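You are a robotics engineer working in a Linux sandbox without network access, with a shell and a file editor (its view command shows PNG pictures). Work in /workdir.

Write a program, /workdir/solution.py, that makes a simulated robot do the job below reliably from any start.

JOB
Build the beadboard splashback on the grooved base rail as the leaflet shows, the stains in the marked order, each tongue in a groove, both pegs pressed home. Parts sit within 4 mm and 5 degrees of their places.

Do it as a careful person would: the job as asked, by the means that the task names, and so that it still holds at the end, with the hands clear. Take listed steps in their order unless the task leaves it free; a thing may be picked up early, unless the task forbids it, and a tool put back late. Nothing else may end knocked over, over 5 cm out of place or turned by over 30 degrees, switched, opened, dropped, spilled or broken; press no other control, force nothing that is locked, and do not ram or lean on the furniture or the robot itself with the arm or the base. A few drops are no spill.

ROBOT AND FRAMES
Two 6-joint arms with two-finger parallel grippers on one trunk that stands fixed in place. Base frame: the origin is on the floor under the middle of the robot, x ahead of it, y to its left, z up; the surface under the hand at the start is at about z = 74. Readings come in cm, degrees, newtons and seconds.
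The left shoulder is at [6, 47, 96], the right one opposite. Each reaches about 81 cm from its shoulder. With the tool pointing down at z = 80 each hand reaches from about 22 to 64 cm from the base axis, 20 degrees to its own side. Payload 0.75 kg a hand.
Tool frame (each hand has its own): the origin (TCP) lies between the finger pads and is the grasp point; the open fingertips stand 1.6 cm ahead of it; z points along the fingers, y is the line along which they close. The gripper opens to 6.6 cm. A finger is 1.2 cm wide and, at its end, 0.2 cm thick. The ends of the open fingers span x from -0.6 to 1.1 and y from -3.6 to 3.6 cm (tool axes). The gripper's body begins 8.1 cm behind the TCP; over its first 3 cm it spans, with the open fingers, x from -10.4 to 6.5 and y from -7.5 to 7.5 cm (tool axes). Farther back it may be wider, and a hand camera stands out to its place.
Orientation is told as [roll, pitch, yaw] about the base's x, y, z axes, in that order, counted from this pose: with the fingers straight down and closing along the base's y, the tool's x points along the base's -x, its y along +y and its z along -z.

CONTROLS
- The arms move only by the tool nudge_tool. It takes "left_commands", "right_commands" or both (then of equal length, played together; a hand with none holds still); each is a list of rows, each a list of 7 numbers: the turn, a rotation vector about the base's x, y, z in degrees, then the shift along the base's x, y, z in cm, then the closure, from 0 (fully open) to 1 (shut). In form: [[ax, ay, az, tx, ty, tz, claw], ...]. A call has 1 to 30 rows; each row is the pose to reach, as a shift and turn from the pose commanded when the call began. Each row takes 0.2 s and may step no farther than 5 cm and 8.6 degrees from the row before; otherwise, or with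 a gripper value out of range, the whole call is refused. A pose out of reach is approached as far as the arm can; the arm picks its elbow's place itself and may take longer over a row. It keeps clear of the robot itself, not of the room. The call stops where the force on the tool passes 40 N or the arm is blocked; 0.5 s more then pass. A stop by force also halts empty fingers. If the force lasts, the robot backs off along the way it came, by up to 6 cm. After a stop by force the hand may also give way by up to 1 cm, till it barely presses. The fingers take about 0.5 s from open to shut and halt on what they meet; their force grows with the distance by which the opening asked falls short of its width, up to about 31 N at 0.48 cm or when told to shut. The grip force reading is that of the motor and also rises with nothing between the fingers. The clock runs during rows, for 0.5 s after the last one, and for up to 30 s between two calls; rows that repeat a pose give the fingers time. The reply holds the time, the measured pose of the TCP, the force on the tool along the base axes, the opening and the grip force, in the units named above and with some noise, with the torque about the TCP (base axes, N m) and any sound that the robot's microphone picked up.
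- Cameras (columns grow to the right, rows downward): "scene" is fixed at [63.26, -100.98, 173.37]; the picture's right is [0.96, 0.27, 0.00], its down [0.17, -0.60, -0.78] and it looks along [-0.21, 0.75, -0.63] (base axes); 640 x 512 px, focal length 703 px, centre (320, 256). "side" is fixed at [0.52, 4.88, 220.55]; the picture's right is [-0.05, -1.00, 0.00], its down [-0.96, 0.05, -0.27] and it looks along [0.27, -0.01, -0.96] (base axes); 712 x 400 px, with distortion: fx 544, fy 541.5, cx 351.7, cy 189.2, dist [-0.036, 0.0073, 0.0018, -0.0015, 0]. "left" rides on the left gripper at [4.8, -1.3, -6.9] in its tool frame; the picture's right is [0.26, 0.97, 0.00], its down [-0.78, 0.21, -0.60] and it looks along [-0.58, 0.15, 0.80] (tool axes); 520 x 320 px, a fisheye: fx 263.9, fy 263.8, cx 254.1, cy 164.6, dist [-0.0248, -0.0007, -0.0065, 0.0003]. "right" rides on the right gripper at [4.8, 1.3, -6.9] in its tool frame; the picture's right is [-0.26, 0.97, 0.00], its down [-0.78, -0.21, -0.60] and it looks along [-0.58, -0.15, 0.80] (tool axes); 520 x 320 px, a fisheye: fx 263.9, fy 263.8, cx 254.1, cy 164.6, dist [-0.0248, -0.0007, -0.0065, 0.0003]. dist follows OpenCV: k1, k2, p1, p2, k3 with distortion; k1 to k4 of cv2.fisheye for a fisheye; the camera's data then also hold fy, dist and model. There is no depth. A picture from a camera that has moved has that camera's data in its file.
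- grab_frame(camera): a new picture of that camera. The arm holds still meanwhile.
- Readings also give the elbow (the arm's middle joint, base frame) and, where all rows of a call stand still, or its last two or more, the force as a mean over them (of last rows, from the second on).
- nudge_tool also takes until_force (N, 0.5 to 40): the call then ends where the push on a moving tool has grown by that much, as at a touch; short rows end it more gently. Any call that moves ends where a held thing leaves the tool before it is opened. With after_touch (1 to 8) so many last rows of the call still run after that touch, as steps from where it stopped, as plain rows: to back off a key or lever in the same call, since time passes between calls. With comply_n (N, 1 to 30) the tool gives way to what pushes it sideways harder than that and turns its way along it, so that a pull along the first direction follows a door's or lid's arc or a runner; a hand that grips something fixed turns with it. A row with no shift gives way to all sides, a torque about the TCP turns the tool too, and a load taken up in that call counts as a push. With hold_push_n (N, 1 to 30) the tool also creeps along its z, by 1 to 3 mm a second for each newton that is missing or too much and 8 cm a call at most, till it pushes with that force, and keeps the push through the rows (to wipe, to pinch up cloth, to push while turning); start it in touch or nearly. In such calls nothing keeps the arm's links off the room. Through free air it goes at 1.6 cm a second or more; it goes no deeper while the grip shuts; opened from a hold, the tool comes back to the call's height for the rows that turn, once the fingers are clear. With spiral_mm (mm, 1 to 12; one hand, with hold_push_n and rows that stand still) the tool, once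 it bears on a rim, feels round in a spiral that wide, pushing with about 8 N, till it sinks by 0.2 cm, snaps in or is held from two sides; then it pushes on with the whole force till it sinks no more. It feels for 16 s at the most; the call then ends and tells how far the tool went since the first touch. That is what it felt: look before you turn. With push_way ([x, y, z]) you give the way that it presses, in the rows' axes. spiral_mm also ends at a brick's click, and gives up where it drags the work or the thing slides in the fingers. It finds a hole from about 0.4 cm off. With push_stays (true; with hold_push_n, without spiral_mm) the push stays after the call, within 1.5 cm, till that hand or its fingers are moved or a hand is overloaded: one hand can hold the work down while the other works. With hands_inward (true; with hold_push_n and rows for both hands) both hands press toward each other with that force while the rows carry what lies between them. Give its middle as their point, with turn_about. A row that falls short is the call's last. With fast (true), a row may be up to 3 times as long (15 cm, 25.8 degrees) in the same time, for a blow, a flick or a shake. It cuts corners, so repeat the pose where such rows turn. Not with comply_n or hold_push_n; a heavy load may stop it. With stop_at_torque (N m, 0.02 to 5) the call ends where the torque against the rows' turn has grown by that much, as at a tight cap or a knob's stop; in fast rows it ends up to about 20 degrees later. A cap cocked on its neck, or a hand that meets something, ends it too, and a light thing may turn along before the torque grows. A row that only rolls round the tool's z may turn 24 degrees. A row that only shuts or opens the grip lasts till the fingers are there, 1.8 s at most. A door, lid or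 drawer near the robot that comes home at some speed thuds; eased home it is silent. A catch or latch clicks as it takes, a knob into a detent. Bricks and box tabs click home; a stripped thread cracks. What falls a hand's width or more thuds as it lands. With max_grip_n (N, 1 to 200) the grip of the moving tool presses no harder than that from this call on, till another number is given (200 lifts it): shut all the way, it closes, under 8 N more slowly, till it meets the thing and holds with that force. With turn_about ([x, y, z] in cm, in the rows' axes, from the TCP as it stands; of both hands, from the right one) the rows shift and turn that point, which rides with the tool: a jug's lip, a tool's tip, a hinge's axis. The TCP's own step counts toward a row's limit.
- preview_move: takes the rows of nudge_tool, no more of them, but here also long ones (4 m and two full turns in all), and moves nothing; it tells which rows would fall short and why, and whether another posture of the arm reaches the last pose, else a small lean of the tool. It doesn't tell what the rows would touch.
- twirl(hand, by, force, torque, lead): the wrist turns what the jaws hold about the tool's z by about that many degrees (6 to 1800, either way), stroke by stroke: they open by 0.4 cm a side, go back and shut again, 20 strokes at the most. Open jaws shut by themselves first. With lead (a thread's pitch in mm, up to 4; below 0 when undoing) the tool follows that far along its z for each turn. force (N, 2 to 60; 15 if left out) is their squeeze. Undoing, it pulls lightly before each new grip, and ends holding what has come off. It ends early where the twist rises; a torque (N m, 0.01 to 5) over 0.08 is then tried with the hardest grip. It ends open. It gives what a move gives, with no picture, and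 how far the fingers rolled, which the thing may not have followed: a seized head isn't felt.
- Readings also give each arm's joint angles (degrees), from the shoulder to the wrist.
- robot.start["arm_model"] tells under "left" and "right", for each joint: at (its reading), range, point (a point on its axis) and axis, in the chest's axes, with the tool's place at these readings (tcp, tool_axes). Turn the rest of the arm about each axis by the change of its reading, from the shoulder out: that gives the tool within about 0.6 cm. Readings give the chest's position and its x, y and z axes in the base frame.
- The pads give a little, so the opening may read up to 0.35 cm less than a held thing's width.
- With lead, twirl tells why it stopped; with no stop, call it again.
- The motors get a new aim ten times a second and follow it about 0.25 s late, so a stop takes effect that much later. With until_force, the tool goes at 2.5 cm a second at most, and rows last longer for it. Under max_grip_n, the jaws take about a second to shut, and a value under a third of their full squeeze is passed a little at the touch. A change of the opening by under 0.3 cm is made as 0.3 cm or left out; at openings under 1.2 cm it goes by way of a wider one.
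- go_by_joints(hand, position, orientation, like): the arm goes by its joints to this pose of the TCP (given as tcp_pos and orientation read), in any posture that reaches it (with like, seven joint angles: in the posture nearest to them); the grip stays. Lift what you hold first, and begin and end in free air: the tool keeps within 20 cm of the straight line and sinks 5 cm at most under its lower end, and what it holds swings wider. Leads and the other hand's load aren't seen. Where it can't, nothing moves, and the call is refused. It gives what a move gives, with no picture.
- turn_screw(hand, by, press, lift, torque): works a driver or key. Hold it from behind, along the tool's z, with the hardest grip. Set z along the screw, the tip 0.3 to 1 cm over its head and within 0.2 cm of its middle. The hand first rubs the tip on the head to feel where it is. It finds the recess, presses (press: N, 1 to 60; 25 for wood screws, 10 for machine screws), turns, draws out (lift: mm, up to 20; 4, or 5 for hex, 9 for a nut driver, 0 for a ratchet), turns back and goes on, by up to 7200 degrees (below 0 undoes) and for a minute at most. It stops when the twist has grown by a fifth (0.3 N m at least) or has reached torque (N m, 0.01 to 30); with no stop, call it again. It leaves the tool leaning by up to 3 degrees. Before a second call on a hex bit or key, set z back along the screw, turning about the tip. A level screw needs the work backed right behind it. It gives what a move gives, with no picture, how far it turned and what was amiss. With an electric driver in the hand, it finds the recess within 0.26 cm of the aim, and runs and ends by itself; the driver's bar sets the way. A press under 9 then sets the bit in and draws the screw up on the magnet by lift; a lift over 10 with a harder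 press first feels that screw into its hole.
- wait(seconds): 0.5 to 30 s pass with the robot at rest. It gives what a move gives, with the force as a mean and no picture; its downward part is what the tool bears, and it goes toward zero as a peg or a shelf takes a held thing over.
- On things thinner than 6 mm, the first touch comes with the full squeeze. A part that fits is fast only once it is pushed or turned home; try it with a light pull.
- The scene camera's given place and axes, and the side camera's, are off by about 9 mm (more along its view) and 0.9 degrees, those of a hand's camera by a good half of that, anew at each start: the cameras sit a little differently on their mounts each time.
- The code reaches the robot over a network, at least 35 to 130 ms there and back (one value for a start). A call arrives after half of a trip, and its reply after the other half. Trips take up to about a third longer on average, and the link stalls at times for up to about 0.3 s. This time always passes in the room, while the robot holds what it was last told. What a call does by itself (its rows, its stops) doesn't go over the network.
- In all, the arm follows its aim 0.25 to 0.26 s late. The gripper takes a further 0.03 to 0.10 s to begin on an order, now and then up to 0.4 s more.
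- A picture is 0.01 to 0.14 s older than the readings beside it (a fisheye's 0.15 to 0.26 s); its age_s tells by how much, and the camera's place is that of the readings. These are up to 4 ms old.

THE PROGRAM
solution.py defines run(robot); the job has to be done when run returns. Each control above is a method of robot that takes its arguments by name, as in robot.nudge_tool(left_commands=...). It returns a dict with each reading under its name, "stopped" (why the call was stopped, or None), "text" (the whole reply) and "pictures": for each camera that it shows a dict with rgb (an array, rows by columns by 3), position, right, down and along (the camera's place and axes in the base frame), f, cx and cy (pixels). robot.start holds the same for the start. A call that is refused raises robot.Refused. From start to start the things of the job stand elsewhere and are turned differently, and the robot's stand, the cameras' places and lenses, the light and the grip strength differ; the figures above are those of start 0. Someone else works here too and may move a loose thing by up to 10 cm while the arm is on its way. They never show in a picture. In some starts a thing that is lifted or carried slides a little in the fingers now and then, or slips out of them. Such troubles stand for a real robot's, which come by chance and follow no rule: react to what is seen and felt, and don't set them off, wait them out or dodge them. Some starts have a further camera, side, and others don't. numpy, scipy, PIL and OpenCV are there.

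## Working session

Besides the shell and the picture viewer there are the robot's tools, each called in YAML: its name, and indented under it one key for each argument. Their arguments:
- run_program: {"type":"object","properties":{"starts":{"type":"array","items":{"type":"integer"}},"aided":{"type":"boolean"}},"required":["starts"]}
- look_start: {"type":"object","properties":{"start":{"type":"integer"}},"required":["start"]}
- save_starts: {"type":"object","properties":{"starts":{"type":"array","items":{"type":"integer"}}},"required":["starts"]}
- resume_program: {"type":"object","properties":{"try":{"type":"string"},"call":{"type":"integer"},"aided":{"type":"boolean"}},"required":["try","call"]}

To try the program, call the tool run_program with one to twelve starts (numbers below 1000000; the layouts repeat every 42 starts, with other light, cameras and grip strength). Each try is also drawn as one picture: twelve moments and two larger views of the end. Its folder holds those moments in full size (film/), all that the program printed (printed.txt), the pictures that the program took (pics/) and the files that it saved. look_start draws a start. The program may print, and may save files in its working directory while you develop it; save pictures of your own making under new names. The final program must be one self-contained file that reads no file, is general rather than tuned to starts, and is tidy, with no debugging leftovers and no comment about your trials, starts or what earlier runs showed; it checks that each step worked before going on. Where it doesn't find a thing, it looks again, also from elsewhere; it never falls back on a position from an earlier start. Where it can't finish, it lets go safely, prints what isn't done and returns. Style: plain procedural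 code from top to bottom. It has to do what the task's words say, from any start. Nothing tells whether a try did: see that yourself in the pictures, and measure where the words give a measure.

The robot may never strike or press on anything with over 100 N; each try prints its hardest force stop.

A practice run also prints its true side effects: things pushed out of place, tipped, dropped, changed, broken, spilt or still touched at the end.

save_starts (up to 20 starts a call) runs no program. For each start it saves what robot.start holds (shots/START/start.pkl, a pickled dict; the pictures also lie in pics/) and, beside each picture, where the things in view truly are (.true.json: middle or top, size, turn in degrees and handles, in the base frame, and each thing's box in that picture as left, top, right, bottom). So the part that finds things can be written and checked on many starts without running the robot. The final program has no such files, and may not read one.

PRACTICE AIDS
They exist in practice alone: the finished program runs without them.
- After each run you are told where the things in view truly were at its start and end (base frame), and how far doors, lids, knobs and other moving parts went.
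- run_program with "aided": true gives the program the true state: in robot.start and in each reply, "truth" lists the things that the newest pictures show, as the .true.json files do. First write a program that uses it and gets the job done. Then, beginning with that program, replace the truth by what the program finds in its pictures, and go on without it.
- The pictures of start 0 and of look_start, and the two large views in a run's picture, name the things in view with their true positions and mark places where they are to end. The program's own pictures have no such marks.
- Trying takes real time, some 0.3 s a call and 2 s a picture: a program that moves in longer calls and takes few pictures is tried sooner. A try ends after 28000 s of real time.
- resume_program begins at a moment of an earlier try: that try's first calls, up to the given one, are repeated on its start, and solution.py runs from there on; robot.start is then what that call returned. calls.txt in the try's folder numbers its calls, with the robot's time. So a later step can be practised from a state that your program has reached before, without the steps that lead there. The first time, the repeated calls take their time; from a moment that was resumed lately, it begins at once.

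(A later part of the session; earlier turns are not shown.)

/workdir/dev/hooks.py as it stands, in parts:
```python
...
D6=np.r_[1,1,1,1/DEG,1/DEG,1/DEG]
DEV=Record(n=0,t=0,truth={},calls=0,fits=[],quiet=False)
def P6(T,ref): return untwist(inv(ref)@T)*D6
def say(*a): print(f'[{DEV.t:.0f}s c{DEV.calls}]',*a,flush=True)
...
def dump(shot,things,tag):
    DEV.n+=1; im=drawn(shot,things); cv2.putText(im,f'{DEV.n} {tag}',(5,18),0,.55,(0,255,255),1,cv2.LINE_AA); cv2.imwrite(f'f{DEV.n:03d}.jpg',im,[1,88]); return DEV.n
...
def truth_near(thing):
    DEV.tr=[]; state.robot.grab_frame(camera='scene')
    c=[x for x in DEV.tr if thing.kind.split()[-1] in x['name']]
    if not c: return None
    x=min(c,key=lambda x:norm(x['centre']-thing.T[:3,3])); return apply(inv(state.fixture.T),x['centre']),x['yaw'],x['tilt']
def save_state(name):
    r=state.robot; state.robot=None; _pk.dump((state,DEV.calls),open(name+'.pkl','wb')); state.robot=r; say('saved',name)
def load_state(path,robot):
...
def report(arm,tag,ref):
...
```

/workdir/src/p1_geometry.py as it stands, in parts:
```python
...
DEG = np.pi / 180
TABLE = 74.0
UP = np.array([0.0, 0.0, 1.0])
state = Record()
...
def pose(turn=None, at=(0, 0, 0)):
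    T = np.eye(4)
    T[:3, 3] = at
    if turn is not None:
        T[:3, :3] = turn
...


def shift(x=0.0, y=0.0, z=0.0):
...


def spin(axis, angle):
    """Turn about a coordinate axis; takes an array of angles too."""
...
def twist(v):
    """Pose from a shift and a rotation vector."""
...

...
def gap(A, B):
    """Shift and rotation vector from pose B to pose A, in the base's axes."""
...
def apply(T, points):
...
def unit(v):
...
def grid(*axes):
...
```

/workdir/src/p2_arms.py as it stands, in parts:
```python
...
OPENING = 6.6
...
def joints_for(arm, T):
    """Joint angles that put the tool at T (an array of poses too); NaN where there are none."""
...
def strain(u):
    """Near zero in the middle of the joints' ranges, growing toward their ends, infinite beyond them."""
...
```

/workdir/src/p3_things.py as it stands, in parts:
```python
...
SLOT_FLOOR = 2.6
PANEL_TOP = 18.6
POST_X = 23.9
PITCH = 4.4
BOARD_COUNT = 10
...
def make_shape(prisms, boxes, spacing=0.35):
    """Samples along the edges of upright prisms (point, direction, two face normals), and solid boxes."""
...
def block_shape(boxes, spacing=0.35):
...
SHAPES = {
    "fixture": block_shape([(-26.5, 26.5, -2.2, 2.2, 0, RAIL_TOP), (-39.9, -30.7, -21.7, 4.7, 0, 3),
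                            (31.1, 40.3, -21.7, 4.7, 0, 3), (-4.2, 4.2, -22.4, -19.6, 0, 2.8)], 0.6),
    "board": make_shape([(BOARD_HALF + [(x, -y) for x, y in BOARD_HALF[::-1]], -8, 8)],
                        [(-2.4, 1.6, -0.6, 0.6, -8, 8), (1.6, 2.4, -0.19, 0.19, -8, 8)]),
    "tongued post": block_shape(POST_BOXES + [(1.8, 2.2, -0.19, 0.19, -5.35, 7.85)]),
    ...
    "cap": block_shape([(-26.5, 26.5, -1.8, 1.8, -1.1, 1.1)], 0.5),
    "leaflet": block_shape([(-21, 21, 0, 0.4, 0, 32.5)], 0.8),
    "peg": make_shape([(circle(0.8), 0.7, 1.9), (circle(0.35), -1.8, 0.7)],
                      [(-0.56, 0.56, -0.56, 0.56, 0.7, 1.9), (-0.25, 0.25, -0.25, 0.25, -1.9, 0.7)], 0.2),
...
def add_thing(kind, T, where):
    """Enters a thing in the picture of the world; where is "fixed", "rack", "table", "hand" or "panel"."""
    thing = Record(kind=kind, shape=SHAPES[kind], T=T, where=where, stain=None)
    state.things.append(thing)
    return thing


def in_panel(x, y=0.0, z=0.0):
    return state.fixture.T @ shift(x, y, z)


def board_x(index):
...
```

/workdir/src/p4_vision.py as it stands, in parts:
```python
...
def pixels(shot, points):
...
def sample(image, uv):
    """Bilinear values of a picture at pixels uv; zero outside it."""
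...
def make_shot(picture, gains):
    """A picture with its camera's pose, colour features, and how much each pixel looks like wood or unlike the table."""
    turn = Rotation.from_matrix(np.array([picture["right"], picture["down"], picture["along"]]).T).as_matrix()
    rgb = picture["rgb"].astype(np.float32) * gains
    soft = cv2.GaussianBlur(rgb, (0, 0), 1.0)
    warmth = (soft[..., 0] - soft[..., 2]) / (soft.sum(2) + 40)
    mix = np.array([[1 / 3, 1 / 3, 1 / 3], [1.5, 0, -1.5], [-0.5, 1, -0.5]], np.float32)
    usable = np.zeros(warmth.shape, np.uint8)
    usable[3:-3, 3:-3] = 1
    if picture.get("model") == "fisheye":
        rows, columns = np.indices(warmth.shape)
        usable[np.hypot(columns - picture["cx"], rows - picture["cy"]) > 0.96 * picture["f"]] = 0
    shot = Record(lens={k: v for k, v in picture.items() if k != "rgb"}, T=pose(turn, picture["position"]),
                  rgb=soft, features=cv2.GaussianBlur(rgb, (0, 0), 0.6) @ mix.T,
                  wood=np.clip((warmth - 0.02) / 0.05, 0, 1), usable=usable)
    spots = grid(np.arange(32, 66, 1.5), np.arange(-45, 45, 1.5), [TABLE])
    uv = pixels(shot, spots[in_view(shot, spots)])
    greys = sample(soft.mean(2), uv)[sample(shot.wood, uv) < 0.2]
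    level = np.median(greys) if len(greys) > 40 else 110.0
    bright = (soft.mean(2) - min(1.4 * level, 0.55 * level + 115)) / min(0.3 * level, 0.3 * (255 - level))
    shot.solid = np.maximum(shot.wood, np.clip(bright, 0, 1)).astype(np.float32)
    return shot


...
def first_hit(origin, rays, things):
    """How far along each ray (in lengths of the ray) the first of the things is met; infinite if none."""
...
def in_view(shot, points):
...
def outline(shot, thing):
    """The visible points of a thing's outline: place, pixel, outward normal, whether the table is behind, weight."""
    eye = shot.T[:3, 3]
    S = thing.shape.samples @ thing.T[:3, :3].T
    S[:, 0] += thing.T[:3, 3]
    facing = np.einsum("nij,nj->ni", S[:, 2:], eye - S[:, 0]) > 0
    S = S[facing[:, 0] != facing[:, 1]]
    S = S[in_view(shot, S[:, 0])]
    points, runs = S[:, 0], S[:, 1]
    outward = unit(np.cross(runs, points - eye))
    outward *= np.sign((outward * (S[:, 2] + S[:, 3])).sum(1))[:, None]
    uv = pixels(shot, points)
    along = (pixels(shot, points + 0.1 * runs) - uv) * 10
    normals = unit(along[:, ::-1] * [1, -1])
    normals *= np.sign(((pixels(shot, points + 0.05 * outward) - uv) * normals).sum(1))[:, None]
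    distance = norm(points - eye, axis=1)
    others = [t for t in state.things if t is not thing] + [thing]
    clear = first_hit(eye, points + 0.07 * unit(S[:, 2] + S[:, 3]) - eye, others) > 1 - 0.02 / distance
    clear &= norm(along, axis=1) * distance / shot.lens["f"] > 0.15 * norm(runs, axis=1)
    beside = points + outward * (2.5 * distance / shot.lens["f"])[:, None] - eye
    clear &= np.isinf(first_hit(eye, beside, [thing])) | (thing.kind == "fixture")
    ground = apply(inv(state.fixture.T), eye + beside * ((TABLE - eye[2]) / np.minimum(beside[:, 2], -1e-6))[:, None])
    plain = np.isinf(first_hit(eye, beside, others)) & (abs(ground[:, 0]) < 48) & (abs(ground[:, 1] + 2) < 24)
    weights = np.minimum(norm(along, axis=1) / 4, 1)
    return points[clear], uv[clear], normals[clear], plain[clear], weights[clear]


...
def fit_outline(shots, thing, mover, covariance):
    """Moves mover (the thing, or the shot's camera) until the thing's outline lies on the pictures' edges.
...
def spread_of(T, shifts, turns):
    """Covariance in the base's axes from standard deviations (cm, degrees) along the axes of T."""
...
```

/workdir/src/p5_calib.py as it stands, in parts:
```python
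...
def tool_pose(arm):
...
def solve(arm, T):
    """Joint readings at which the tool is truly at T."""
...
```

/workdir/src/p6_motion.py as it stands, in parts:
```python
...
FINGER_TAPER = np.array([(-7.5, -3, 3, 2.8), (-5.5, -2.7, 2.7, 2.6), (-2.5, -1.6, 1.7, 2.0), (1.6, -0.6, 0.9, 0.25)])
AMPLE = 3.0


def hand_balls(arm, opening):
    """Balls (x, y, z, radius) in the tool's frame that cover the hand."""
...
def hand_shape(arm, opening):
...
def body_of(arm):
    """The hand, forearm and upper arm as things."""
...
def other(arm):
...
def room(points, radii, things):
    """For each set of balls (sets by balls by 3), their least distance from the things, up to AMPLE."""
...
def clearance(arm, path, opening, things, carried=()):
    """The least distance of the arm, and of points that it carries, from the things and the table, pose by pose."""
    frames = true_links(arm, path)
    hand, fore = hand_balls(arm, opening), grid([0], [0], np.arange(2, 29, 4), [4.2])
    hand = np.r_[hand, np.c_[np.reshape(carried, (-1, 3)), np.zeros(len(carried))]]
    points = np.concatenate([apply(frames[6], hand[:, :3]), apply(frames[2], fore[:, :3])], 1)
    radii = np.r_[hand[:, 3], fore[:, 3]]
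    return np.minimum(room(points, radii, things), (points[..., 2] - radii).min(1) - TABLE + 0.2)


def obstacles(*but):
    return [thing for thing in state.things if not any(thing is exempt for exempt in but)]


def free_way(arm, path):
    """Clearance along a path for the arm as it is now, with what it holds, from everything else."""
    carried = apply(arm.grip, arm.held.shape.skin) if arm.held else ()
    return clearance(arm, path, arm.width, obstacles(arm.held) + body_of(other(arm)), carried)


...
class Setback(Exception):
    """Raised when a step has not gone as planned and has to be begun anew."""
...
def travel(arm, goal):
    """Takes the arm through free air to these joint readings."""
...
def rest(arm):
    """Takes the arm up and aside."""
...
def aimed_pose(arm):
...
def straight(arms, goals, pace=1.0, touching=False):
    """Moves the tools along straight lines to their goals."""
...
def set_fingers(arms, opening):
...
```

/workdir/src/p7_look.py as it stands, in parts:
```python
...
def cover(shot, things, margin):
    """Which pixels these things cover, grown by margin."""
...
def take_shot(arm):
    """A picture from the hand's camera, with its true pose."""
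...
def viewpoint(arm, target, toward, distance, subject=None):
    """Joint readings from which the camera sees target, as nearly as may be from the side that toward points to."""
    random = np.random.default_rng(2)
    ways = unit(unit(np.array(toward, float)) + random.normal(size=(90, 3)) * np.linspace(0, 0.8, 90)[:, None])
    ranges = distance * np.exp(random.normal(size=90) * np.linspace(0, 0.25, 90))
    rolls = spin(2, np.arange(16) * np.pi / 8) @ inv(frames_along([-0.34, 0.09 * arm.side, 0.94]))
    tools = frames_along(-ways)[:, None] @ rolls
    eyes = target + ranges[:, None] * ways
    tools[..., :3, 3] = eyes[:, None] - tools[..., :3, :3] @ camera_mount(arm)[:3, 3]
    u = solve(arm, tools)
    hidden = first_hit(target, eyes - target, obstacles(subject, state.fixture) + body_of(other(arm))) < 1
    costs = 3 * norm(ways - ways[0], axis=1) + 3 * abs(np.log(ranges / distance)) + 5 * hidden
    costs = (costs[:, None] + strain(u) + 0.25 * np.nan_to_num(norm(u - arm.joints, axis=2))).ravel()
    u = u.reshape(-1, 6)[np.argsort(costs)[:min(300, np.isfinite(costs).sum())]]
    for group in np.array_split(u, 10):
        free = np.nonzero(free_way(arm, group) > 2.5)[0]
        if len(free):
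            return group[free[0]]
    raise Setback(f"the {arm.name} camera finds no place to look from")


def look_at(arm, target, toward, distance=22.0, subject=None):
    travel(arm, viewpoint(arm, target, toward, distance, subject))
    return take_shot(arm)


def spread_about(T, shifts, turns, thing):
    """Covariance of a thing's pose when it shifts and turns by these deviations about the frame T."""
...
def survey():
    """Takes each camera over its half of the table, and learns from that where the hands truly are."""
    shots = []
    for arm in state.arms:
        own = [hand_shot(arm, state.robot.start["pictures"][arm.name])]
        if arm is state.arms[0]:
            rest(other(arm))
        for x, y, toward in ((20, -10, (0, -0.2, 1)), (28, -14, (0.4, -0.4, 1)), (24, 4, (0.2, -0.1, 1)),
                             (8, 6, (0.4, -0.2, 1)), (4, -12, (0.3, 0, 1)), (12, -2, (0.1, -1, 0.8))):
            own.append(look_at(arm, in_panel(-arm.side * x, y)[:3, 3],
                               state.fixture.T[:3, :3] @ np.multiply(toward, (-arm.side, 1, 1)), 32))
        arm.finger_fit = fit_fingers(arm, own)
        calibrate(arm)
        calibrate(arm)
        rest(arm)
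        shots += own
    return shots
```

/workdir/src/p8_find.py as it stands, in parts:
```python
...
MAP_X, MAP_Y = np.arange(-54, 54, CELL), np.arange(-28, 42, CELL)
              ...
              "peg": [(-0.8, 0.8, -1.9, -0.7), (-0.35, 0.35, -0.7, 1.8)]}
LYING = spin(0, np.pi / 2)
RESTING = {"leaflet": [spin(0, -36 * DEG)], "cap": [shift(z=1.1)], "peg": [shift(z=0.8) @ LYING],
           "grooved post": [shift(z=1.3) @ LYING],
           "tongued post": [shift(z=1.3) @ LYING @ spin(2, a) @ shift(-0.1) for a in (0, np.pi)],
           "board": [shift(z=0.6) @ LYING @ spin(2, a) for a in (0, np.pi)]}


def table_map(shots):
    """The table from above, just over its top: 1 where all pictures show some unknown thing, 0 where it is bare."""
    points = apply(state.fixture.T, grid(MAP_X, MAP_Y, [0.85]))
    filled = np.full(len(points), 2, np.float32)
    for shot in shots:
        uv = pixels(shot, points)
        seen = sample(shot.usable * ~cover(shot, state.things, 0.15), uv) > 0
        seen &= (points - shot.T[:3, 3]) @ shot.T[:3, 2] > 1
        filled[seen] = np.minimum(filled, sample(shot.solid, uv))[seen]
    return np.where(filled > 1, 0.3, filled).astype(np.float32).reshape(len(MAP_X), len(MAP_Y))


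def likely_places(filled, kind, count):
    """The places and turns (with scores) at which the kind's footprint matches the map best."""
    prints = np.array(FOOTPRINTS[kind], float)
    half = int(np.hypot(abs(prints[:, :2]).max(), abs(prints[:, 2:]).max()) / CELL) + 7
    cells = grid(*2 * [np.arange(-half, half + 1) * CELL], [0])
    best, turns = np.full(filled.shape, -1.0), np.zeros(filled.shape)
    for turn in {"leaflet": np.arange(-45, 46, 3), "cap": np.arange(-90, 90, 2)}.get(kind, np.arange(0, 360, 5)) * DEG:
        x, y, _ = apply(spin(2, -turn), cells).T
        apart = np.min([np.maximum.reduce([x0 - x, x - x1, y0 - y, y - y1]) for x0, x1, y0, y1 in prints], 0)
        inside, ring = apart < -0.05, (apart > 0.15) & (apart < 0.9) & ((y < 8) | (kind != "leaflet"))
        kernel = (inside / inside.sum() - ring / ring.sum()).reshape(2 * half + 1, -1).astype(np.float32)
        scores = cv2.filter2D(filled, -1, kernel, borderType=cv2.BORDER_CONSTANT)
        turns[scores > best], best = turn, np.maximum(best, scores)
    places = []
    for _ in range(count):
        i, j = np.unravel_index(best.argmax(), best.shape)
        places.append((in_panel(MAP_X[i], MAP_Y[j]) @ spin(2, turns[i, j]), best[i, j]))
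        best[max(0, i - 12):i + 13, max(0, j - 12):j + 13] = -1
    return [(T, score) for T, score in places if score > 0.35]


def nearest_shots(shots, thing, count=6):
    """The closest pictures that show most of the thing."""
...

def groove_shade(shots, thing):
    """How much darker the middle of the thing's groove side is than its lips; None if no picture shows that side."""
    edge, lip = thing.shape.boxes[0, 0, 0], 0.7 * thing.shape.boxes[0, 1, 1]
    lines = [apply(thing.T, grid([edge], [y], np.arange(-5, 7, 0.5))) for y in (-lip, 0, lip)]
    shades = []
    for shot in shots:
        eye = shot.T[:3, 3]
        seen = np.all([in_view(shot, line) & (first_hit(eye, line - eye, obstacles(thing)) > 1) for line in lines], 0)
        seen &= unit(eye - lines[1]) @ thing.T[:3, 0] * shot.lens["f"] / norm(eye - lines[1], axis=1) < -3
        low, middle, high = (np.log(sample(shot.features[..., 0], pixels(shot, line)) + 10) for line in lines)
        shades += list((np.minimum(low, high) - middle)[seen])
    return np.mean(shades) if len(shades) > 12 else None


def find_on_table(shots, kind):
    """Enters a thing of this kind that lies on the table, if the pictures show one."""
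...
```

View /workdir/v/m.png

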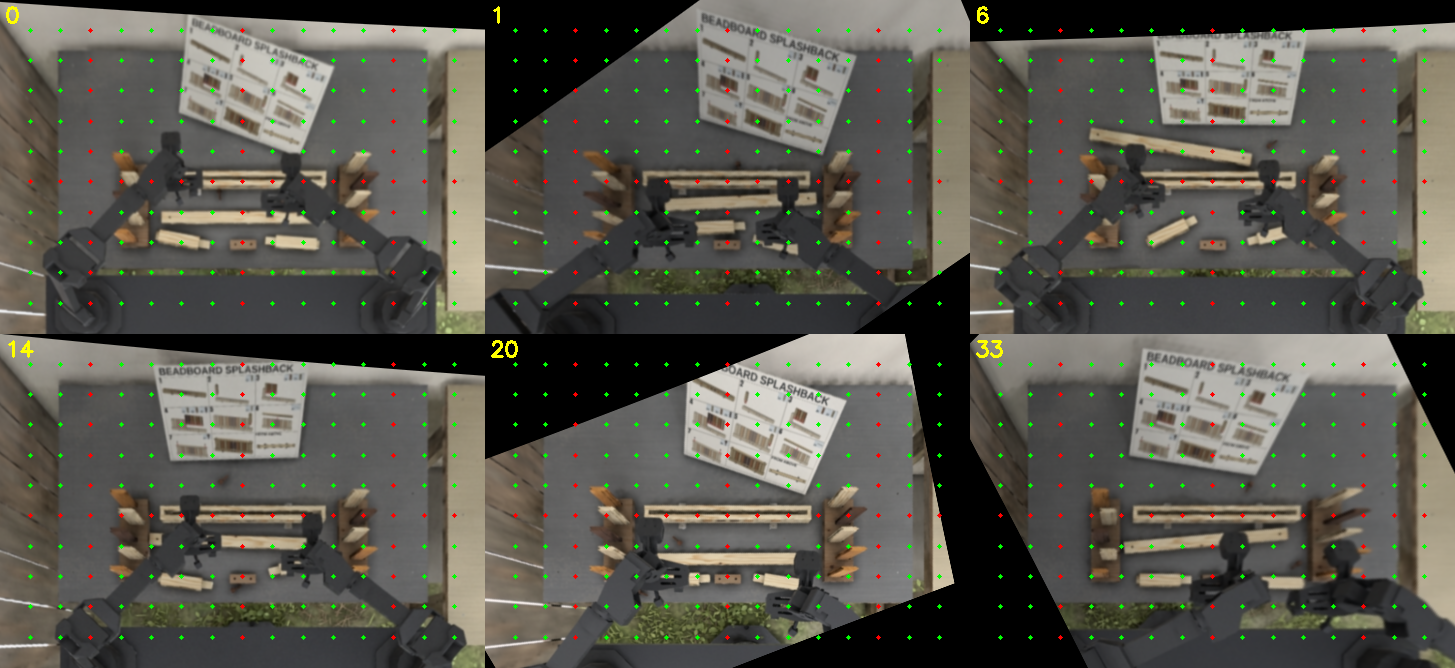

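```bash
cd /workdir; python3 - <<'E'
import re
def sub(f,a,b,n=1):
    s=open(f).read(); assert a in s,(f,a); open(f,'w').write(s.replace(a,b) if n==0 else s.replace(a,b,n))
sub('src/p3_things.py','(-21, 21, 0, 0.4, 0, 32.5)','(-21, 21, 0, 0.4, 0, 30.4)')
sub('src/p3_things.py','''    "peg": make_shape(''','''    "panel": block_shape([(-26.5, 26.5, -1.8, 1.8, 0, CAP_TOP)], 5),
    "peg": make_shape(''')
sub('src/p3_things.py','PANEL_TOP = 18.6\n','CAP_TOP = 19.8\n')
sub('src/p3_things.py','''where is "fixed", "rack", "table", "hand" or "panel"."""''','''where is "fixed", "rack", "table", "hand", "panel" or "lost"."""''')
sub('src/p3_things.py','''def in_panel(''','''def obstacles(*but):
    return [thing for thing in state.things if thing.where != "lost" and not any(thing is exempt for exempt in but)]


def things_of(kind):
    return [thing for thing in state.things if thing.kind == kind]


def in_panel(''')
sub('src/p6_motion.py','''def obstacles(*but):
    return [thing for thing in state.things if not any(thing is exempt for exempt in but)]


''','')
sub('src/p4_vision.py','others = [t for t in state.things if t is not thing] + [thing]','others = obstacles(thing) + [thing]')
sub('src/p4_vision.py','''    level = np.median(greys) if''','''    shot.level = level = np.median(greys) if''')
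sub('src/p6_motion.py','''    return np.minimum(room(points, radii, things), (points[..., 2] - radii).min(1) - TABLE + 0.2)''',
'''    sideways = abs((points[:, :len(hand)] - state.fixture.T[:3, 3]) @ state.fixture.T[:3, 0]) + hand[:, 3]
    return np.minimum.reduce([room(points, radii, things), (points[..., 2] - radii).min(1) - TABLE + 0.2,
                              TABLE_HALF_WIDTH - sideways.max(1)])''')
sub('src/p6_motion.py','AMPLE = 3.0\n','AMPLE = 3.0\nTABLE_HALF_WIDTH = 60.0\n')
sub('src/p6_motion.py','clearance(arm, path, arm.width, obstacles','clearance(arm, path, max(arm.width, arm.opening), obstacles')
sub('src/p7_look.py','''    ranges = distance * np.exp(random.normal(size=90) * np.linspace(0, 0.25, 90))''','''    ranges = distance * np.exp((0.5 + random.normal(size=90)) * np.linspace(0, 0.35, 90)).clip(0.8, None)''')
sub('src/p7_look.py','''    raise Setback(f"the {arm.name} camera finds no place to look from")''','''    if distance > 45:
        raise Setback(f"the {arm.name} camera finds no place to look from")
    return viewpoint(arm, target, toward, 1.5 * distance, subject)''')
sub('src/p7_look.py','''    travel(arm, viewpoint(arm, target, toward, distance, subject))''','''    """A picture of target, from the side that toward (in the panel's axes) points to."""
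    travel(arm, viewpoint(arm, target, state.fixture.T[:3, :3] @ toward, distance, subject))''')
sub('src/p7_look.py','''            own.append(look_at(arm, in_panel(-arm.side * x, y)[:3, 3],
                               state.fixture.T[:3, :3] @ np.multiply(toward, (-arm.side, 1, 1)), 32))''','''            own.append(look_at(arm, in_panel(-arm.side * x, y)[:3, 3], np.multiply(toward, (-arm.side, 1, 1)), 32))''')
s=open('src/p8_find.py').read()
s=s[:s.index('LYING = spin')]+'''LYING = spin(0, np.pi / 2)
ON_FACE = [shift(z=1.3) @ LYING @ spin(2, a) for a in (0, np.pi)]
ON_EDGE = [shift(z=1.8) @ LYING @ spin(2, a) for a in (np.pi / 2, -np.pi / 2)]
RESTING = {"leaflet": [spin(0, -30 * DEG)], "cap": [shift(z=1.1)], "peg": [shift(z=0.8) @ LYING],
           "grooved post": [ON_FACE[0], ON_EDGE[0]], "tongued post": [T @ shift(-0.1) for T in ON_FACE] + ON_EDGE[:1],
           "board": [shift(z=-0.7) @ T for T in ON_FACE]}


def table_map(shots):
    """The table from above, just over its top: 1 where all pictures show some unknown thing, 0 where it is bare."""
    points = apply(state.fixture.T, grid(MAP_X, MAP_Y, [0.85]))
    filled, views = np.ones(len(points), np.float32), np.zeros(len(points))
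    for shot in shots:
        uv = pixels(shot, points)
        seen = sample(shot.usable * ~cover(shot, obstacles(), 0.15), uv) > 0
        seen &= (points - shot.T[:3, 3]) @ shot.T[:3, 2] > 1
        filled[seen] = np.minimum(filled, sample(shot.solid, uv))[seen]
        views += seen
    return np.minimum(filled, 0.3 + 0.35 * views).astype(np.float32).reshape(len(MAP_X), len(MAP_Y))


'''+s[s.index('def likely_places'):s.index('def groove_shade')]+'''def find_on_table(shots, thing):
    """Looks in the pictures for a lost thing that lies on the table; tells whether it was found."""
    found = []
    for place, score in likely_places(table_map(shots), thing.kind, 3):
        for resting in RESTING[thing.kind]:
            thing.T = place @ resting
            doubt = spread_of(place, (0.25, 0.25, 0.03), (0.2, 0.2, 4 if thing.kind == "peg" else 1.2))
            fit = fit_outline(nearest_shots(shots, thing), thing, thing, doubt)
            found.append((fit.share + 0.3 * score, fit.share, thing.T))
    _, share, T = max(found, key=lambda entry: entry[0], default=(0, 0, thing.T))
    if share > 0.45:
        thing.T, thing.where = T, "table"
    return share > 0.45


def colours_at(shots, points, normal, subject):
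    """The colours, relative to the table's, of those points on a face that the pictures show."""
    colours = [np.zeros((0, 3))]
    for shot in shots:
        eye = shot.T[:3, 3]
        seen = in_view(shot, points) & (unit(eye - points) @ normal > 0.25)
        seen &= first_hit(eye, points - eye, obstacles(subject)) > 0.995
        colours.append(sample(shot.rgb, pixels(shot, points))[seen] / shot.level)
    return np.concatenate(colours)


STAINS = {"bare": (0.35, 0.10, 0.27), "honey": (0.05, 0.42, 0.80), "walnut": (-0.6, 0.33, 0.25)}


def stain_of(colours):
    """The stain that these colours are most like, by brightness and by red to green and green to blue."""
    if len(colours) < 12:
        return None
    red, green, blue = np.log(np.median(colours, 0) + 0.02)
    return min(STAINS, key=lambda name: norm(np.subtract(STAINS[name], (green, red - green, green - blue)) * [0.4, 1.5, 1]))


def read_marks(shots):
    """The stains of the marks on the rail's front, from left to right."""
    patch = grid(np.linspace(-0.8, 0.8, 5), [-2.25], np.linspace(1.8, 2.6, 3))
    return [stain_of(colours_at(shots, apply(in_panel(board_x(index) - 0.2), patch), -state.fixture.T[:3, 1], None))
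            for index in range(BOARD_COUNT)]


def read_board(shots, board):
    faces = [colours_at(shots, apply(board.T, grid(np.linspace(-1.5, 1, 3), [0.6 * side], np.linspace(0, 7, 5))),
                        side * board.T[:3, 1], board) for side in (-1, 1)]
    return stain_of(np.concatenate(faces))


def groove_shade(shot, thing, side):
    """How much darker the middle of one narrow side (side is -1 or 1 along the thing's x) is than its lips."""
    edge, lip = -side * thing.shape.boxes[0, 0, 0], 0.7 * thing.shape.boxes[0, 1, 1]
    lines = np.array([apply(thing.T, grid([edge], [y], np.arange(-5, 7, 0.5))) for y in (-lip, lip, -0.1, 0, 0.1)])
    eye = shot.T[:3, 3]
    seen = in_view(shot, lines).all(0) & (first_hit(eye, lines[3] - eye, obstacles(thing)) > 1)
    light = np.log(sample(shot.features[..., 0], pixels(shot, lines)) + 10)
    return np.median((light[:2].min(0) - light[2:].min(0))[seen]) if seen.sum() > 5 else None


def find_hole(shots, near):
    """The frame near, moved to the middle of the dark hole in the cap's top; None if the pictures show none."""
    steps = np.arange(-1.5, 1.51, 0.05)
    points = apply(near, grid(steps, steps, [0]))
    light = np.zeros(len(points))
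    for shot in shots:
        grey, seen = sample(shot.features[..., 0], pixels(shot, points)), in_view(shot, points)
        if seen.mean() > 0.5:
            light = np.maximum(light, seen * np.minimum(grey / np.percentile(grey[seen], 70), 1))
    dark = cv2.GaussianBlur(np.where(light > 0, 1 - light, 0).reshape(len(steps), -1), (0, 0), 4)[12:-12, 12:-12]
    i, j = np.unravel_index(dark.argmax(), dark.shape)
    return near @ shift(steps[12 + i], steps[12 + j]) if dark.max() > 0.25 else None


'''
open('src/p8_find.py','w').write(s)
E
cat > src/p9_plan.py <<'E'
# ---------------------------------------------------------------- choosing grasps

def grasps_at(centre, closing, thickness, tilts, bite, cost=0.0, turn=np.eye(4), spare=2.2):
    """Grasps that close along the x (0) or y (1) of the thing, turned by turn; at tilt 0 the fingers point down that z.

    The fingertips go bite cm past centre, and open by spare cm more than the thickness.
    """
    square = shift(*centre) @ turn @ spin(2, (1 - closing) * np.pi / 2) @ spin(1, np.pi)
    return [Record(G=square @ spin(1, tilt * DEG) @ spin(2, flip) @ shift(-0.2, 0, bite - 1.6), thickness=thickness,
                   opening=min(thickness + spare, OPENING), cost=cost + 0.1 * abs(np.sin(tilt * DEG)))
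            for tilt in tilts for flip in (0, np.pi)]


ROLLS = spin(2, np.arange(24) * 15 * DEG)
HEAD_GRASPS = [grasp for roll in ROLLS for tilt in (25, 38, 50, 62, 75, 90)
               for grasp in grasps_at((0, 0, 1.3), 0, 1.6, [tilt], 0.5 - 0.5 * np.cos(tilt * DEG), 0, roll, 1.0)]
CAP_END_GRASPS = [grasp for x in (9, 13, 17, 21)
                  for grasp in grasps_at((x, 0, 0), 1, 3.6, np.arange(-45, 46, 15), 0.5, 0.03 * abs(x - 18), spare=1.8)]


def make_grasps():
    fan, sides = np.arange(-90, 91, 15), np.r_[-135:-44:15, 45:136:15]
    grasps = {"board": grasps_at((-0.2, 0, 6.6), 1, 1.2, fan, 1.4) + grasps_at((-0.2, 0, -6.6), 1, 1.2, fan + 180, 1.4, 0.3)
              + grasps_at((0, 0, 6.9), 0, 4.8, np.arange(-60, 61, 15), 1.1, 1.0, spare=1.2), "cap": [], "peg": list(HEAD_GRASPS)}
    for z in (-3, 1.5):
        grasps["board"] += grasps_at((-0.2, 0, z), 1, 1.2, sides, 1.2, 0.3) + grasps_at((0, 0, z), 0, 4.8, sides, 0.1, 1.0, spare=1.2)
    for kind, tongue in (("tongued post", 0.4), ("grooved post", 0.0)):
        grasps[kind] = grasps_at((0, 0, 6.6), 1, 2.6, fan, 1.2) + grasps_at((tongue / 2, 0, 6.6), 0, 3.6 + tongue, fan, 1.0, 0.4)
        for z in (-3.5, 0, 3):
            grasps[kind] += (grasps_at((0, 0, z), 1, 2.6, sides, 1.1, 0.1)
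                             + grasps_at((tongue / 2, 0, z), 0, 3.6 + tongue, sides, 0.8, 0.3, spare=1.8))
    for x in (-4, -2, 0, 2, 4):
        grasps["cap"] += grasps_at((x, 0, 0), 1, 3.6, np.arange(-60, 61, 15), 0.5, 0.08 * x * x, spare=1.8)
    grasps["peg"] += grasps_at((0, 0, 0), 1, 3.8, np.arange(-45, 46, 15), 0.35, 0.8, inv(LYING), 1.2)
    return grasps


GRASPS = make_grasps()
BACK_OFF = np.array([shift(z=-d) for d in (0, 1, 2.5, 4, 6)])
MEETINGS = np.array([pose(turn, at) for turn in Rotation.random(400, random_state=0).as_matrix()
                     for at in ((40, -7, 110), (40, 7, 110), (46, 0, 110))])


def stroke_costs(arm, tools, openings, things):
    """For rows of tool poses (ways by poses): how strained and cramped each way is; infinite if it cannot be gone."""
    u = solve(arm, tools)
    costs = np.where((abs(np.diff(u, axis=1)) < 50 * DEG).all((1, 2)), strain(u).max(1), np.inf)
    costs[tools[:, 0, 2, 3] - 9 * tools[:, 0, 2, 2] < TABLE + 2] = np.inf
    for opening in np.unique(openings):
        good = np.nonzero(np.isfinite(costs) & (np.array(openings) == opening))[0]
        if len(good):
            least = clearance(arm, u[good].reshape(-1, 6), opening, things).reshape(len(good), -1).min(1)
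            costs[good] += np.where(least > 0.15, 2 * np.maximum(0, 1 - least) ** 2, np.inf)
    return costs


def handling_costs(arm, thing, grasps, way, things=None):
    """What it takes, with each grasp, to close on or let go of the thing at way[0] and to move it along the way."""
    things = obstacles(thing) if things is None else things
    G = np.array([g.G for g in grasps])
    stand_in = Record(T=way[0], shape=thing.shape)
    costs = stroke_costs(arm, (way[0] @ G)[:, None] @ BACK_OFF, [g.opening for g in grasps], things + [stand_in])
    good = np.nonzero(np.isfinite(costs))[0]
    if len(good):
        costs[good] = np.maximum(costs[good], stroke_costs(arm, way[None] @ G[good, None],
                                                           [grasps[k].thickness for k in good], things))
    return costs + [g.cost for g in grasps]


def reach_costs(arm, grasps, poses):
    """How well the arm reaches each grasp (rows) with the thing at each of the poses (columns)."""
    tools = poses[None] @ np.array([g.G for g in grasps])[:, None]
    return strain(joints_for(arm, tools)) + 0.4 * (1 + tools[..., 2, 2]) ** 2


def sharing_costs(giver, grasp, taker, grasps):
    """How close the giver's hand, holding with grasp, comes to the taker's with each of its grasps."""
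    balls = hand_balls(taker, 5.5)
    hands = np.array([g.G for g in grasps])[:, None] @ BACK_OFF[::4]
    givers = [Record(T=grasp.G @ back, shape=hand_shape(giver, grasp.opening)) for back in BACK_OFF[::4]]
    least = room(apply(hands, balls[:, :3]).reshape(len(grasps), -1, 3), np.tile(balls[:, 3], 2), givers)
    return np.where(least > 1.0, 2 + 0.5 * (AMPLE - least), np.inf) + [g.cost for g in grasps]


def handover_costs(giver, grasp, reach, plan, level):
    """Costs (the taker's grasps by meeting places) of going on after a handover from this grasp."""
    taker = other(giver)
    onward = plan.onward[level][taker.name]
    good = np.nonzero(np.isfinite(onward))[0]
    costs = np.full((len(onward), len(MEETINGS)), np.inf)
    if len(good) and np.isfinite(reach).any():
        sharing = sharing_costs(giver, grasp, taker, [plan.grasps[k] for k in good])
        costs[good] = (onward[good] + sharing)[:, None] + plan.reach[taker.name][good] + reach
    return costs


def way_costs(arm, thing, grasps, plan):
    return np.array([handling_costs(arm, thing, grasps, way) + extra for way, extra in zip(plan.ways, plan.extras)])


def make_plan(thing, ways, extras, grasps=None):
    """What it takes, for each arm and grasp, to bring the thing in by the best of several ways.

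    A way is a row of the thing's poses from its end back; extras are the ways' own costs. Entry n of onward
    holds the costs with up to n handovers; with a list of grasps given, there are none.
    """
    plan = Record(grasps=grasps or GRASPS[thing.kind], ways=ways, extras=extras, reach={}, levels=1 if grasps else 3)
    plan.onward = [{arm.name: way_costs(arm, thing, plan.grasps, plan).min(0) for arm in state.arms}]
    return plan


def allow_handovers(plan, count):
    """Extends the plan to so many handovers."""
    while len(plan.onward) <= count:
        plan.reach = plan.reach or {arm.name: reach_costs(arm, plan.grasps, MEETINGS) for arm in state.arms}
        level = len(plan.onward) - 1
        plan.onward.append({arm.name: np.minimum(plan.onward[level][arm.name], [
            handover_costs(arm, g, reach, plan, level).min() for g, reach in zip(plan.grasps, plan.reach[arm.name])])
            for arm in state.arms})


def raised(T, heights=(0, 2, 4.5)):
    return np.array([shift(z=height) @ T for height in heights])


def choose_pick(thing, plan):
    """The arm and the grasp with which to pick the thing up, and how many handovers then follow."""
    picks = {arm.name: handling_costs(arm, thing, plan.grasps, raised(thing.T)) for arm in state.arms}
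    for level in range(plan.levels):
        allow_handovers(plan, level)
        totals = np.array([picks[arm.name] + plan.onward[level][arm.name] for arm in state.arms])
        if totals.min() < (np.inf if level == plan.levels - 1 else 4.5 + 4 * level):
            k, g = np.unravel_index(totals.argmin(), totals.shape)
            return state.arms[k], plan.grasps[g], level
    raise Setback(f"no grasp brings the {thing.kind} to its place")


def choose_poke(face, half, past, leans, stroke, things):
    """An arm, and a pose in which its shut fingertips touch a face that is to be pushed along its z.

    The face has the half sizes half; the tips reach past cm beyond its middle and start stroke cm before it.
    """
    tips = np.concatenate([grid(np.linspace(low, high, 4), np.linspace(-thick, thick, 5), [z]) for z in np.arange(-1.5, 1.7, 0.1)
                           for low, high, thick in [(0.36 * z - 0.68, 1.05 - 0.25 * z, 0.93 - 0.43 * z)]])
    angles = grid(np.arange(0, 360, 22.5), leans, np.arange(0, 360, 45)) * DEG
    tools = spin(2, angles[:, 0]) @ spin(1, angles[:, 1]) @ spin(2, angles[:, 2]) @ shift(-0.25, 0, past - 1.6)
    points = apply(tools, tips)
    tools[:, 2, 3] -= np.where((abs(points[..., :2]) < half).all(2), points[..., 2], -9).max(1)
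    strokes = np.stack([face @ shift(z=-back) @ tools for back in np.linspace(0, stroke, 3)], 1)
    costs = np.array([stroke_costs(arm, strokes, np.zeros(len(tools)), things) + 0.6 * angles[:, 1] ** 2 for arm in state.arms])
    if np.isinf(costs.min()):
        raise Setback("no fingertip reaches the place to push")
    k, best = np.unravel_index(costs.argmin(), costs.shape)
    return state.arms[k], strokes[best, 0]


E
cat > src/pa_handle.py <<'E'
# ---------------------------------------------------------------- picking up and handing over

def refit(shots, thing, doubts, enough=0.6):
    """Fits the thing to the pictures, with ever wider doubts about its pose, and tells how well the best one fits."""
    before, best = thing.T, (0.3, thing.T)
    for doubt in doubts:
        thing.T = before
        share = fit_outline(shots, thing, thing, doubt).share
        if share > best[0] + 0.05:
            best = (share, thing.T)
        if share > enough:
            break
    thing.T = best[1]
    return best[0] if best[1] is not before else 0.0


def seat_in_fingers(arm, thing, grasp):
    """Notes that the arm holds the thing, squared up and centred by the pads."""
    now = inv(tool_pose(arm)) @ thing.T
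    now = twist(np.r_[0, 0, 0, np.cross(now[:3, :3] @ grasp.G[:3, 1], [0, 1, 0])]) @ now
    now[1, 3] = inv(grasp.G)[1, 3]
    arm.held, arm.grip, arm.grasp, thing.where = thing, now, grasp, "hand"
    thing.T = tool_pose(arm) @ arm.grip


def holding(arm):
    """The grasp with which the arm truly holds its thing."""
    return Record(**{**vars(arm.grasp), "G": inv(arm.grip)})


def close_on(arms, thing, grasps, doubts):
    """Comes up to the thing, looks at it once more, and grips it."""
    for arm, grasp in zip(arms, grasps):
        arm.opening = grasp.opening
        travel(arm, solve(arm, thing.T @ grasp.G @ BACK_OFF[-1]))
    if not refit([take_shot(arm) for arm in arms], thing, doubts) and thing.where == "table":
        raise Setback(f"the {thing.kind} is no longer where it was")
    straight(arms, [thing.T @ grasp.G @ BACK_OFF[-2] for grasp in grasps], 1.5)
    straight(arms, [thing.T @ grasp.G for grasp in grasps], 1.0)
    set_fingers(arms, 0)
    if any(not -0.5 < arm.width - grasp.thickness < 0.3 for arm, grasp in zip(arms, grasps)):
        back_off(arms, grasps[0].opening)
        raise Setback(f"the fingers missed the {thing.kind}")
    seen = thing.T
    for arm, grasp in zip(arms, grasps):
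        thing.T = seen
        seat_in_fingers(arm, thing, grasp)


def back_off(arms, opening):
    """Opens the fingers and draws them back."""
    for arm in arms:
        arm.held = None
    set_fingers(arms, opening)
    straight(arms, [aimed_pose(arm) @ BACK_OFF[-1] for arm in arms], 1.5)


def let_go(arms, where):
    arms[0].held.where = where
    back_off(arms, arms[0].grasp.opening)


def pick_up(arms, thing, grasps):
    if thing.where == "table":
        doubts = [spread_of(np.eye(4), (size, size, 0.02), (0.1, 0.1, 5 * size)) for size in (0.3, 1.0)]
    else:
        doubts = [spread_of(np.eye(4), (0.2, 0.2, 0.02), (0.7, 0.7, 1))]
    close_on(arms, thing, grasps, doubts)
    straight(arms, [shift(z=4.5) @ aimed_pose(arm) for arm in arms], 1.2)


def grip_doubts(arm):
    """How the thing may sit otherwise than thought: a little, or having slid."""
    return [spread_about(tool_pose(arm), (slide, 0.05, slide), (0.5, turn, 1), arm.held)
            for slide, turn in ((0.25, 2), (0.6, 6), (1.2, 14))]


def measure_grip(arms, shots):
    """Finds from pictures how the thing sits in the fingers, and tells whether they showed it."""
    thing = arms[0].held
    share = refit(shots, thing, grip_doubts(arms[0]))
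    for arm in arms:
        arm.grip = inv(tool_pose(arm)) @ thing.T
    return share > 0


def hand_over(giver, plan, level):
    """Passes the thing to the other hand, with a grasp that needs at most level further handovers."""
    thing, taker, held = giver.held, other(giver), holding(giver)
    costs = handover_costs(giver, held, reach_costs(giver, [held], MEETINGS)[0], plan, level)
    for best in np.argsort(costs, axis=None)[:min(200, np.isfinite(costs).sum())]:
        g, m = np.unravel_index(best, costs.shape)
        grasp, meeting = plan.grasps[g], MEETINGS[m]
        giving, taking = solve(giver, meeting @ held.G @ BACK_OFF), solve(taker, meeting @ grasp.G @ BACK_OFF)
        if not np.isfinite(strain(np.r_[giving, taking])).all():
            continue
        posed = Record(**{**vars(giver), "joints": giving[0]})
        if (free_way(giver, giving[:1]).min() > 2 and clearance(giver, giving, OPENING, obstacles(thing)).min() > 2
                and clearance(taker, taking, grasp.opening, obstacles(thing) + body_of(posed)).min() > 0.8):
            break
    else:
        raise Setback(f"the hands find no way to pass the {thing.kind}")
    travel(giver, giving[0])
    measure_grip([giver], [take_shot(giver)])
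    close_on([taker], thing, [grasp], grip_doubts(giver))
    back_off([giver], giver.grasp.opening)
    rest(giver)
    return taker


def fetch(thing, plan):
    """Gets the thing into a hand that can bring it in; returns that arm and the best way in for it."""
    arm, handovers = next((arm for arm in state.arms if arm.held is thing), None), 0
    if arm is None:
        arm, grasp, handovers = choose_pick(thing, plan)
        rest(other(arm))
        pick_up([arm], thing, [grasp])
    for level in range(handovers)[::-1]:
        arm = hand_over(arm, plan, level)
    for level in range(plan.levels - 1)[::-1]:
        if np.isinf(way_costs(arm, thing, [holding(arm)], plan).min()):
            allow_handovers(plan, level + 1)
            arm = hand_over(arm, plan, level)
    costs = way_costs(arm, thing, [holding(arm)], plan)
    if np.isinf(costs.min()):
        raise Setback(f"the {thing.kind} cannot be brought in as it is held")
    return arm, plan.ways[costs.argmin()]


def carry_to(arm, T):
    travel(arm, solve(arm, T @ inv(arm.grip)))


def move_thing(arms, T, pace=1.0, touching=False):
    return straight(arms, [T @ inv(arm.grip) for arm in arms], pace, touching)


E
cat > dev/exp10.py <<'E'
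def run(robot):
    load_state('/workdir/runs/017_start0/c.pkl',robot)
    for t in state.things: t.shape=SHAPES[t.kind]
    pegs=things_of('peg')
    for p in pegs: p.where='lost'
    S=[]
    for a in state.arms:
        S+=[look_at(a,in_panel(-a.side*9,-6)[:3,3],tw,25) for tw in ((0,-.5,1),(-a.side*.7,-.7,1))]; rest(a)
    DEV.quiet=True
    for p in pegs: say(find_on_table(S,p),P6(p.T,state.fixture.T))
    DEV.quiet=False
    for arm in state.arms:
        peg=min([t for t in pegs if t.where=='table'],key=lambda t:-arm.side*t.T[1,3])
        c=handling_costs(arm,peg,GRASPS['peg'],raised(peg.T)); say(np.isfinite(c).sum(),c.min())
        G=[g for g,x in zip(HEAD_GRASPS,c) if np.isfinite(x)]
        hole=in_panel(-arm.side*POST_X,0,CAP_TOP)
        plan=make_plan(peg,[raised(hole@r,(0.3,3.4)) for r in ROLLS],np.zeros(24),G)
        arm,way=fetch(peg,plan); say('w',arm.width,P6(arm.grasp.G,np.eye(4)))
        carry_to(arm,way[-1])
        own=take_shot(arm)
        obs=look_at(other(arm),hole[:3,3]+UP,[arm.side,-.3,.5],16,peg)
        measure_grip([arm],[own,obs]); H=find_hole([own,obs],hole); say('hole',[P6(h,hole) if h is not None else None for h in (H,find_hole([own],hole),find_hole([obs],hole))])
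        H=pose(way[0][:3,:3],H[:3,3]-.7*UP)
        report(arm,'hover',H); say(truth_near(peg)); state.H=H; save_state('h'+arm.name)
        move_thing([arm],shift(z=2.9)@H,.3); report(arm,'near',H); say(truth_near(peg))
        for h in (2.0,1.2,.4,-.3):
            move_thing([arm],shift(z=h)@H,.3,True); report(arm,f'h{h}',H); say(truth_near(peg))
        dump(take_shot(other(arm)),[peg],'in')
        let_go([arm],'panel'); say(truth_near(peg)); dump(take_shot(other(arm)),[peg],'in')
        peg.T=H; save_state('i'+arm.name)
        p,T=choose_poke(shift(z=1.9)@H@spin(0,np.pi),(.6,.6),0,[0,15,30,45],3,obstacles(peg)); p.opening=0
        travel(p,solve(p,shift(z=3)@T))
        for h in (0,-.7,-1.4):
            straight([p],[shift(z=h)@T],.4,True); say(h,gap(tool_pose(p),T)*D6,p.wrench[:3],truth_near(peg))
        straight([p],[shift(z=3)@T]); dump(take_shot(other(arm)),[peg],'in'); p.opening=OPENING
        rest(other(arm)); rest(arm)
    save_state('e')
E
sed -i '/^def push_pose/,$d' dev/hooks.py; dev/mk.sh dev/exp10.py
```

```text
(no output)
```

resume_program:
  try: "runs/017_start0"
  call: 393
  aided: true

```text
start 0: the program crashed; ended at 799 s after 10 calls; force stops 0; side effects: none; picture: runs/018_start0/film.png
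truly, at the start (base frame, cm): bare pine board middle [46.6, 33.1, 82.5], turned -90.0 degrees; honey pine board middle [29.8, -35.5, 82.5], turned -90.0 degrees; bare pine board middle [52.2, -35.5, 82.5], turned -90.0 degrees; honey pine board middle [29.8, 35.5, 82.5], turned -90.0 degrees; walnut pine board middle [41.0, 35.5, 82.5], turned -90.0 degrees; walnut pine board middle [46.6, -37.9, 82.5], turned -90.0 degrees; honey pine board middle [35.4, -37.9, 82.5], turned -90.0 degrees; bare pine board middle [35.4, 33.1, 82.5], turned -90.0 degrees; honey pine board middle [52.2, 35.5, 82.5], turned -90.0 degrees; bare pine board middle [41.0, -35.5, 82.5], turned -90.0 degrees; tongued post middle [29.9, 18.7, 75.3], turned 170.0 degrees; grooved post middle [29.2, -17.0, 75.3], turned -4.0 degrees; cap rail middle [37.5, -1.0, 75.1], turned -90.0 degrees; locking peg middle [45.2, 6.7, 74.8], turned -68.0 degrees; locking peg middle [43.6, -13.2, 74.8], turned 171.0 degrees; leaflet middle [74.0, -3.1, 87.3], turned -110.0 degrees
truly, at the end (base frame, cm): bare pine board middle [49.5, 9.9, 84.6], turned -90.0 degrees; honey pine board middle [49.5, -7.7, 84.6], turned -90.0 degrees; bare pine board middle [49.5, -20.9, 84.6], turned -90.0 degrees; honey pine board middle [49.5, 14.3, 84.6], turned -90.0 degrees; walnut pine board middle [49.5, 1.1, 84.6], turned -90.0 degrees; walnut pine board middle [49.5, -3.3, 84.6], turned -90.0 degrees; honey pine board middle [49.5, -16.5, 84.6], turned -90.0 degrees; bare pine board middle [49.5, 18.7, 84.6], turned -90.0 degrees; honey pine board middle [49.5, 5.5, 84.6], turned -90.0 degrees; bare pine board middle [49.5, -12.1, 84.6], turned -90.0 degrees; tongued post middle [49.5, 22.7, 83.8], turned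 -90.0 degrees; grooved post middle [49.5, -24.9, 83.8], turned -90.0 degrees; cap rail middle [49.5, -1.0, 92.7], turned -90.0 degrees; locking peg middle [45.2, 6.7, 74.8], turned -68.0 degrees; locking peg middle [43.6, -13.2, 74.8], turned 171.0 degrees
[799s c403] True [12.11 -5.97  0.8  78.77 51.81 51.81]
[799s c403] True [  -7.71   -4.39    0.79    8.63 -123.13 -123.11]
[799s c403] 0 inf
Traceback (most recent call last):
  File "solution.py", line 1479, in run
    arm,way=fetch(peg,plan); say('w',arm.width,P6(arm.grasp.G,np.eye(4)))
            ~~~~~^^^^^^^^^^
  File "solution.py", line 1363, in fetch
    arm, grasp, handovers = choose_pick(thing, plan)
                            ~~~~~~~~~~~^^^^^^^^^^^^^
  File "solution.py", line 1227, in choose_pick
    raise Setback(f"no grasp brings the {thing.kind} to its place")
<run_path>.Setback: no grasp brings the peg to its place
```

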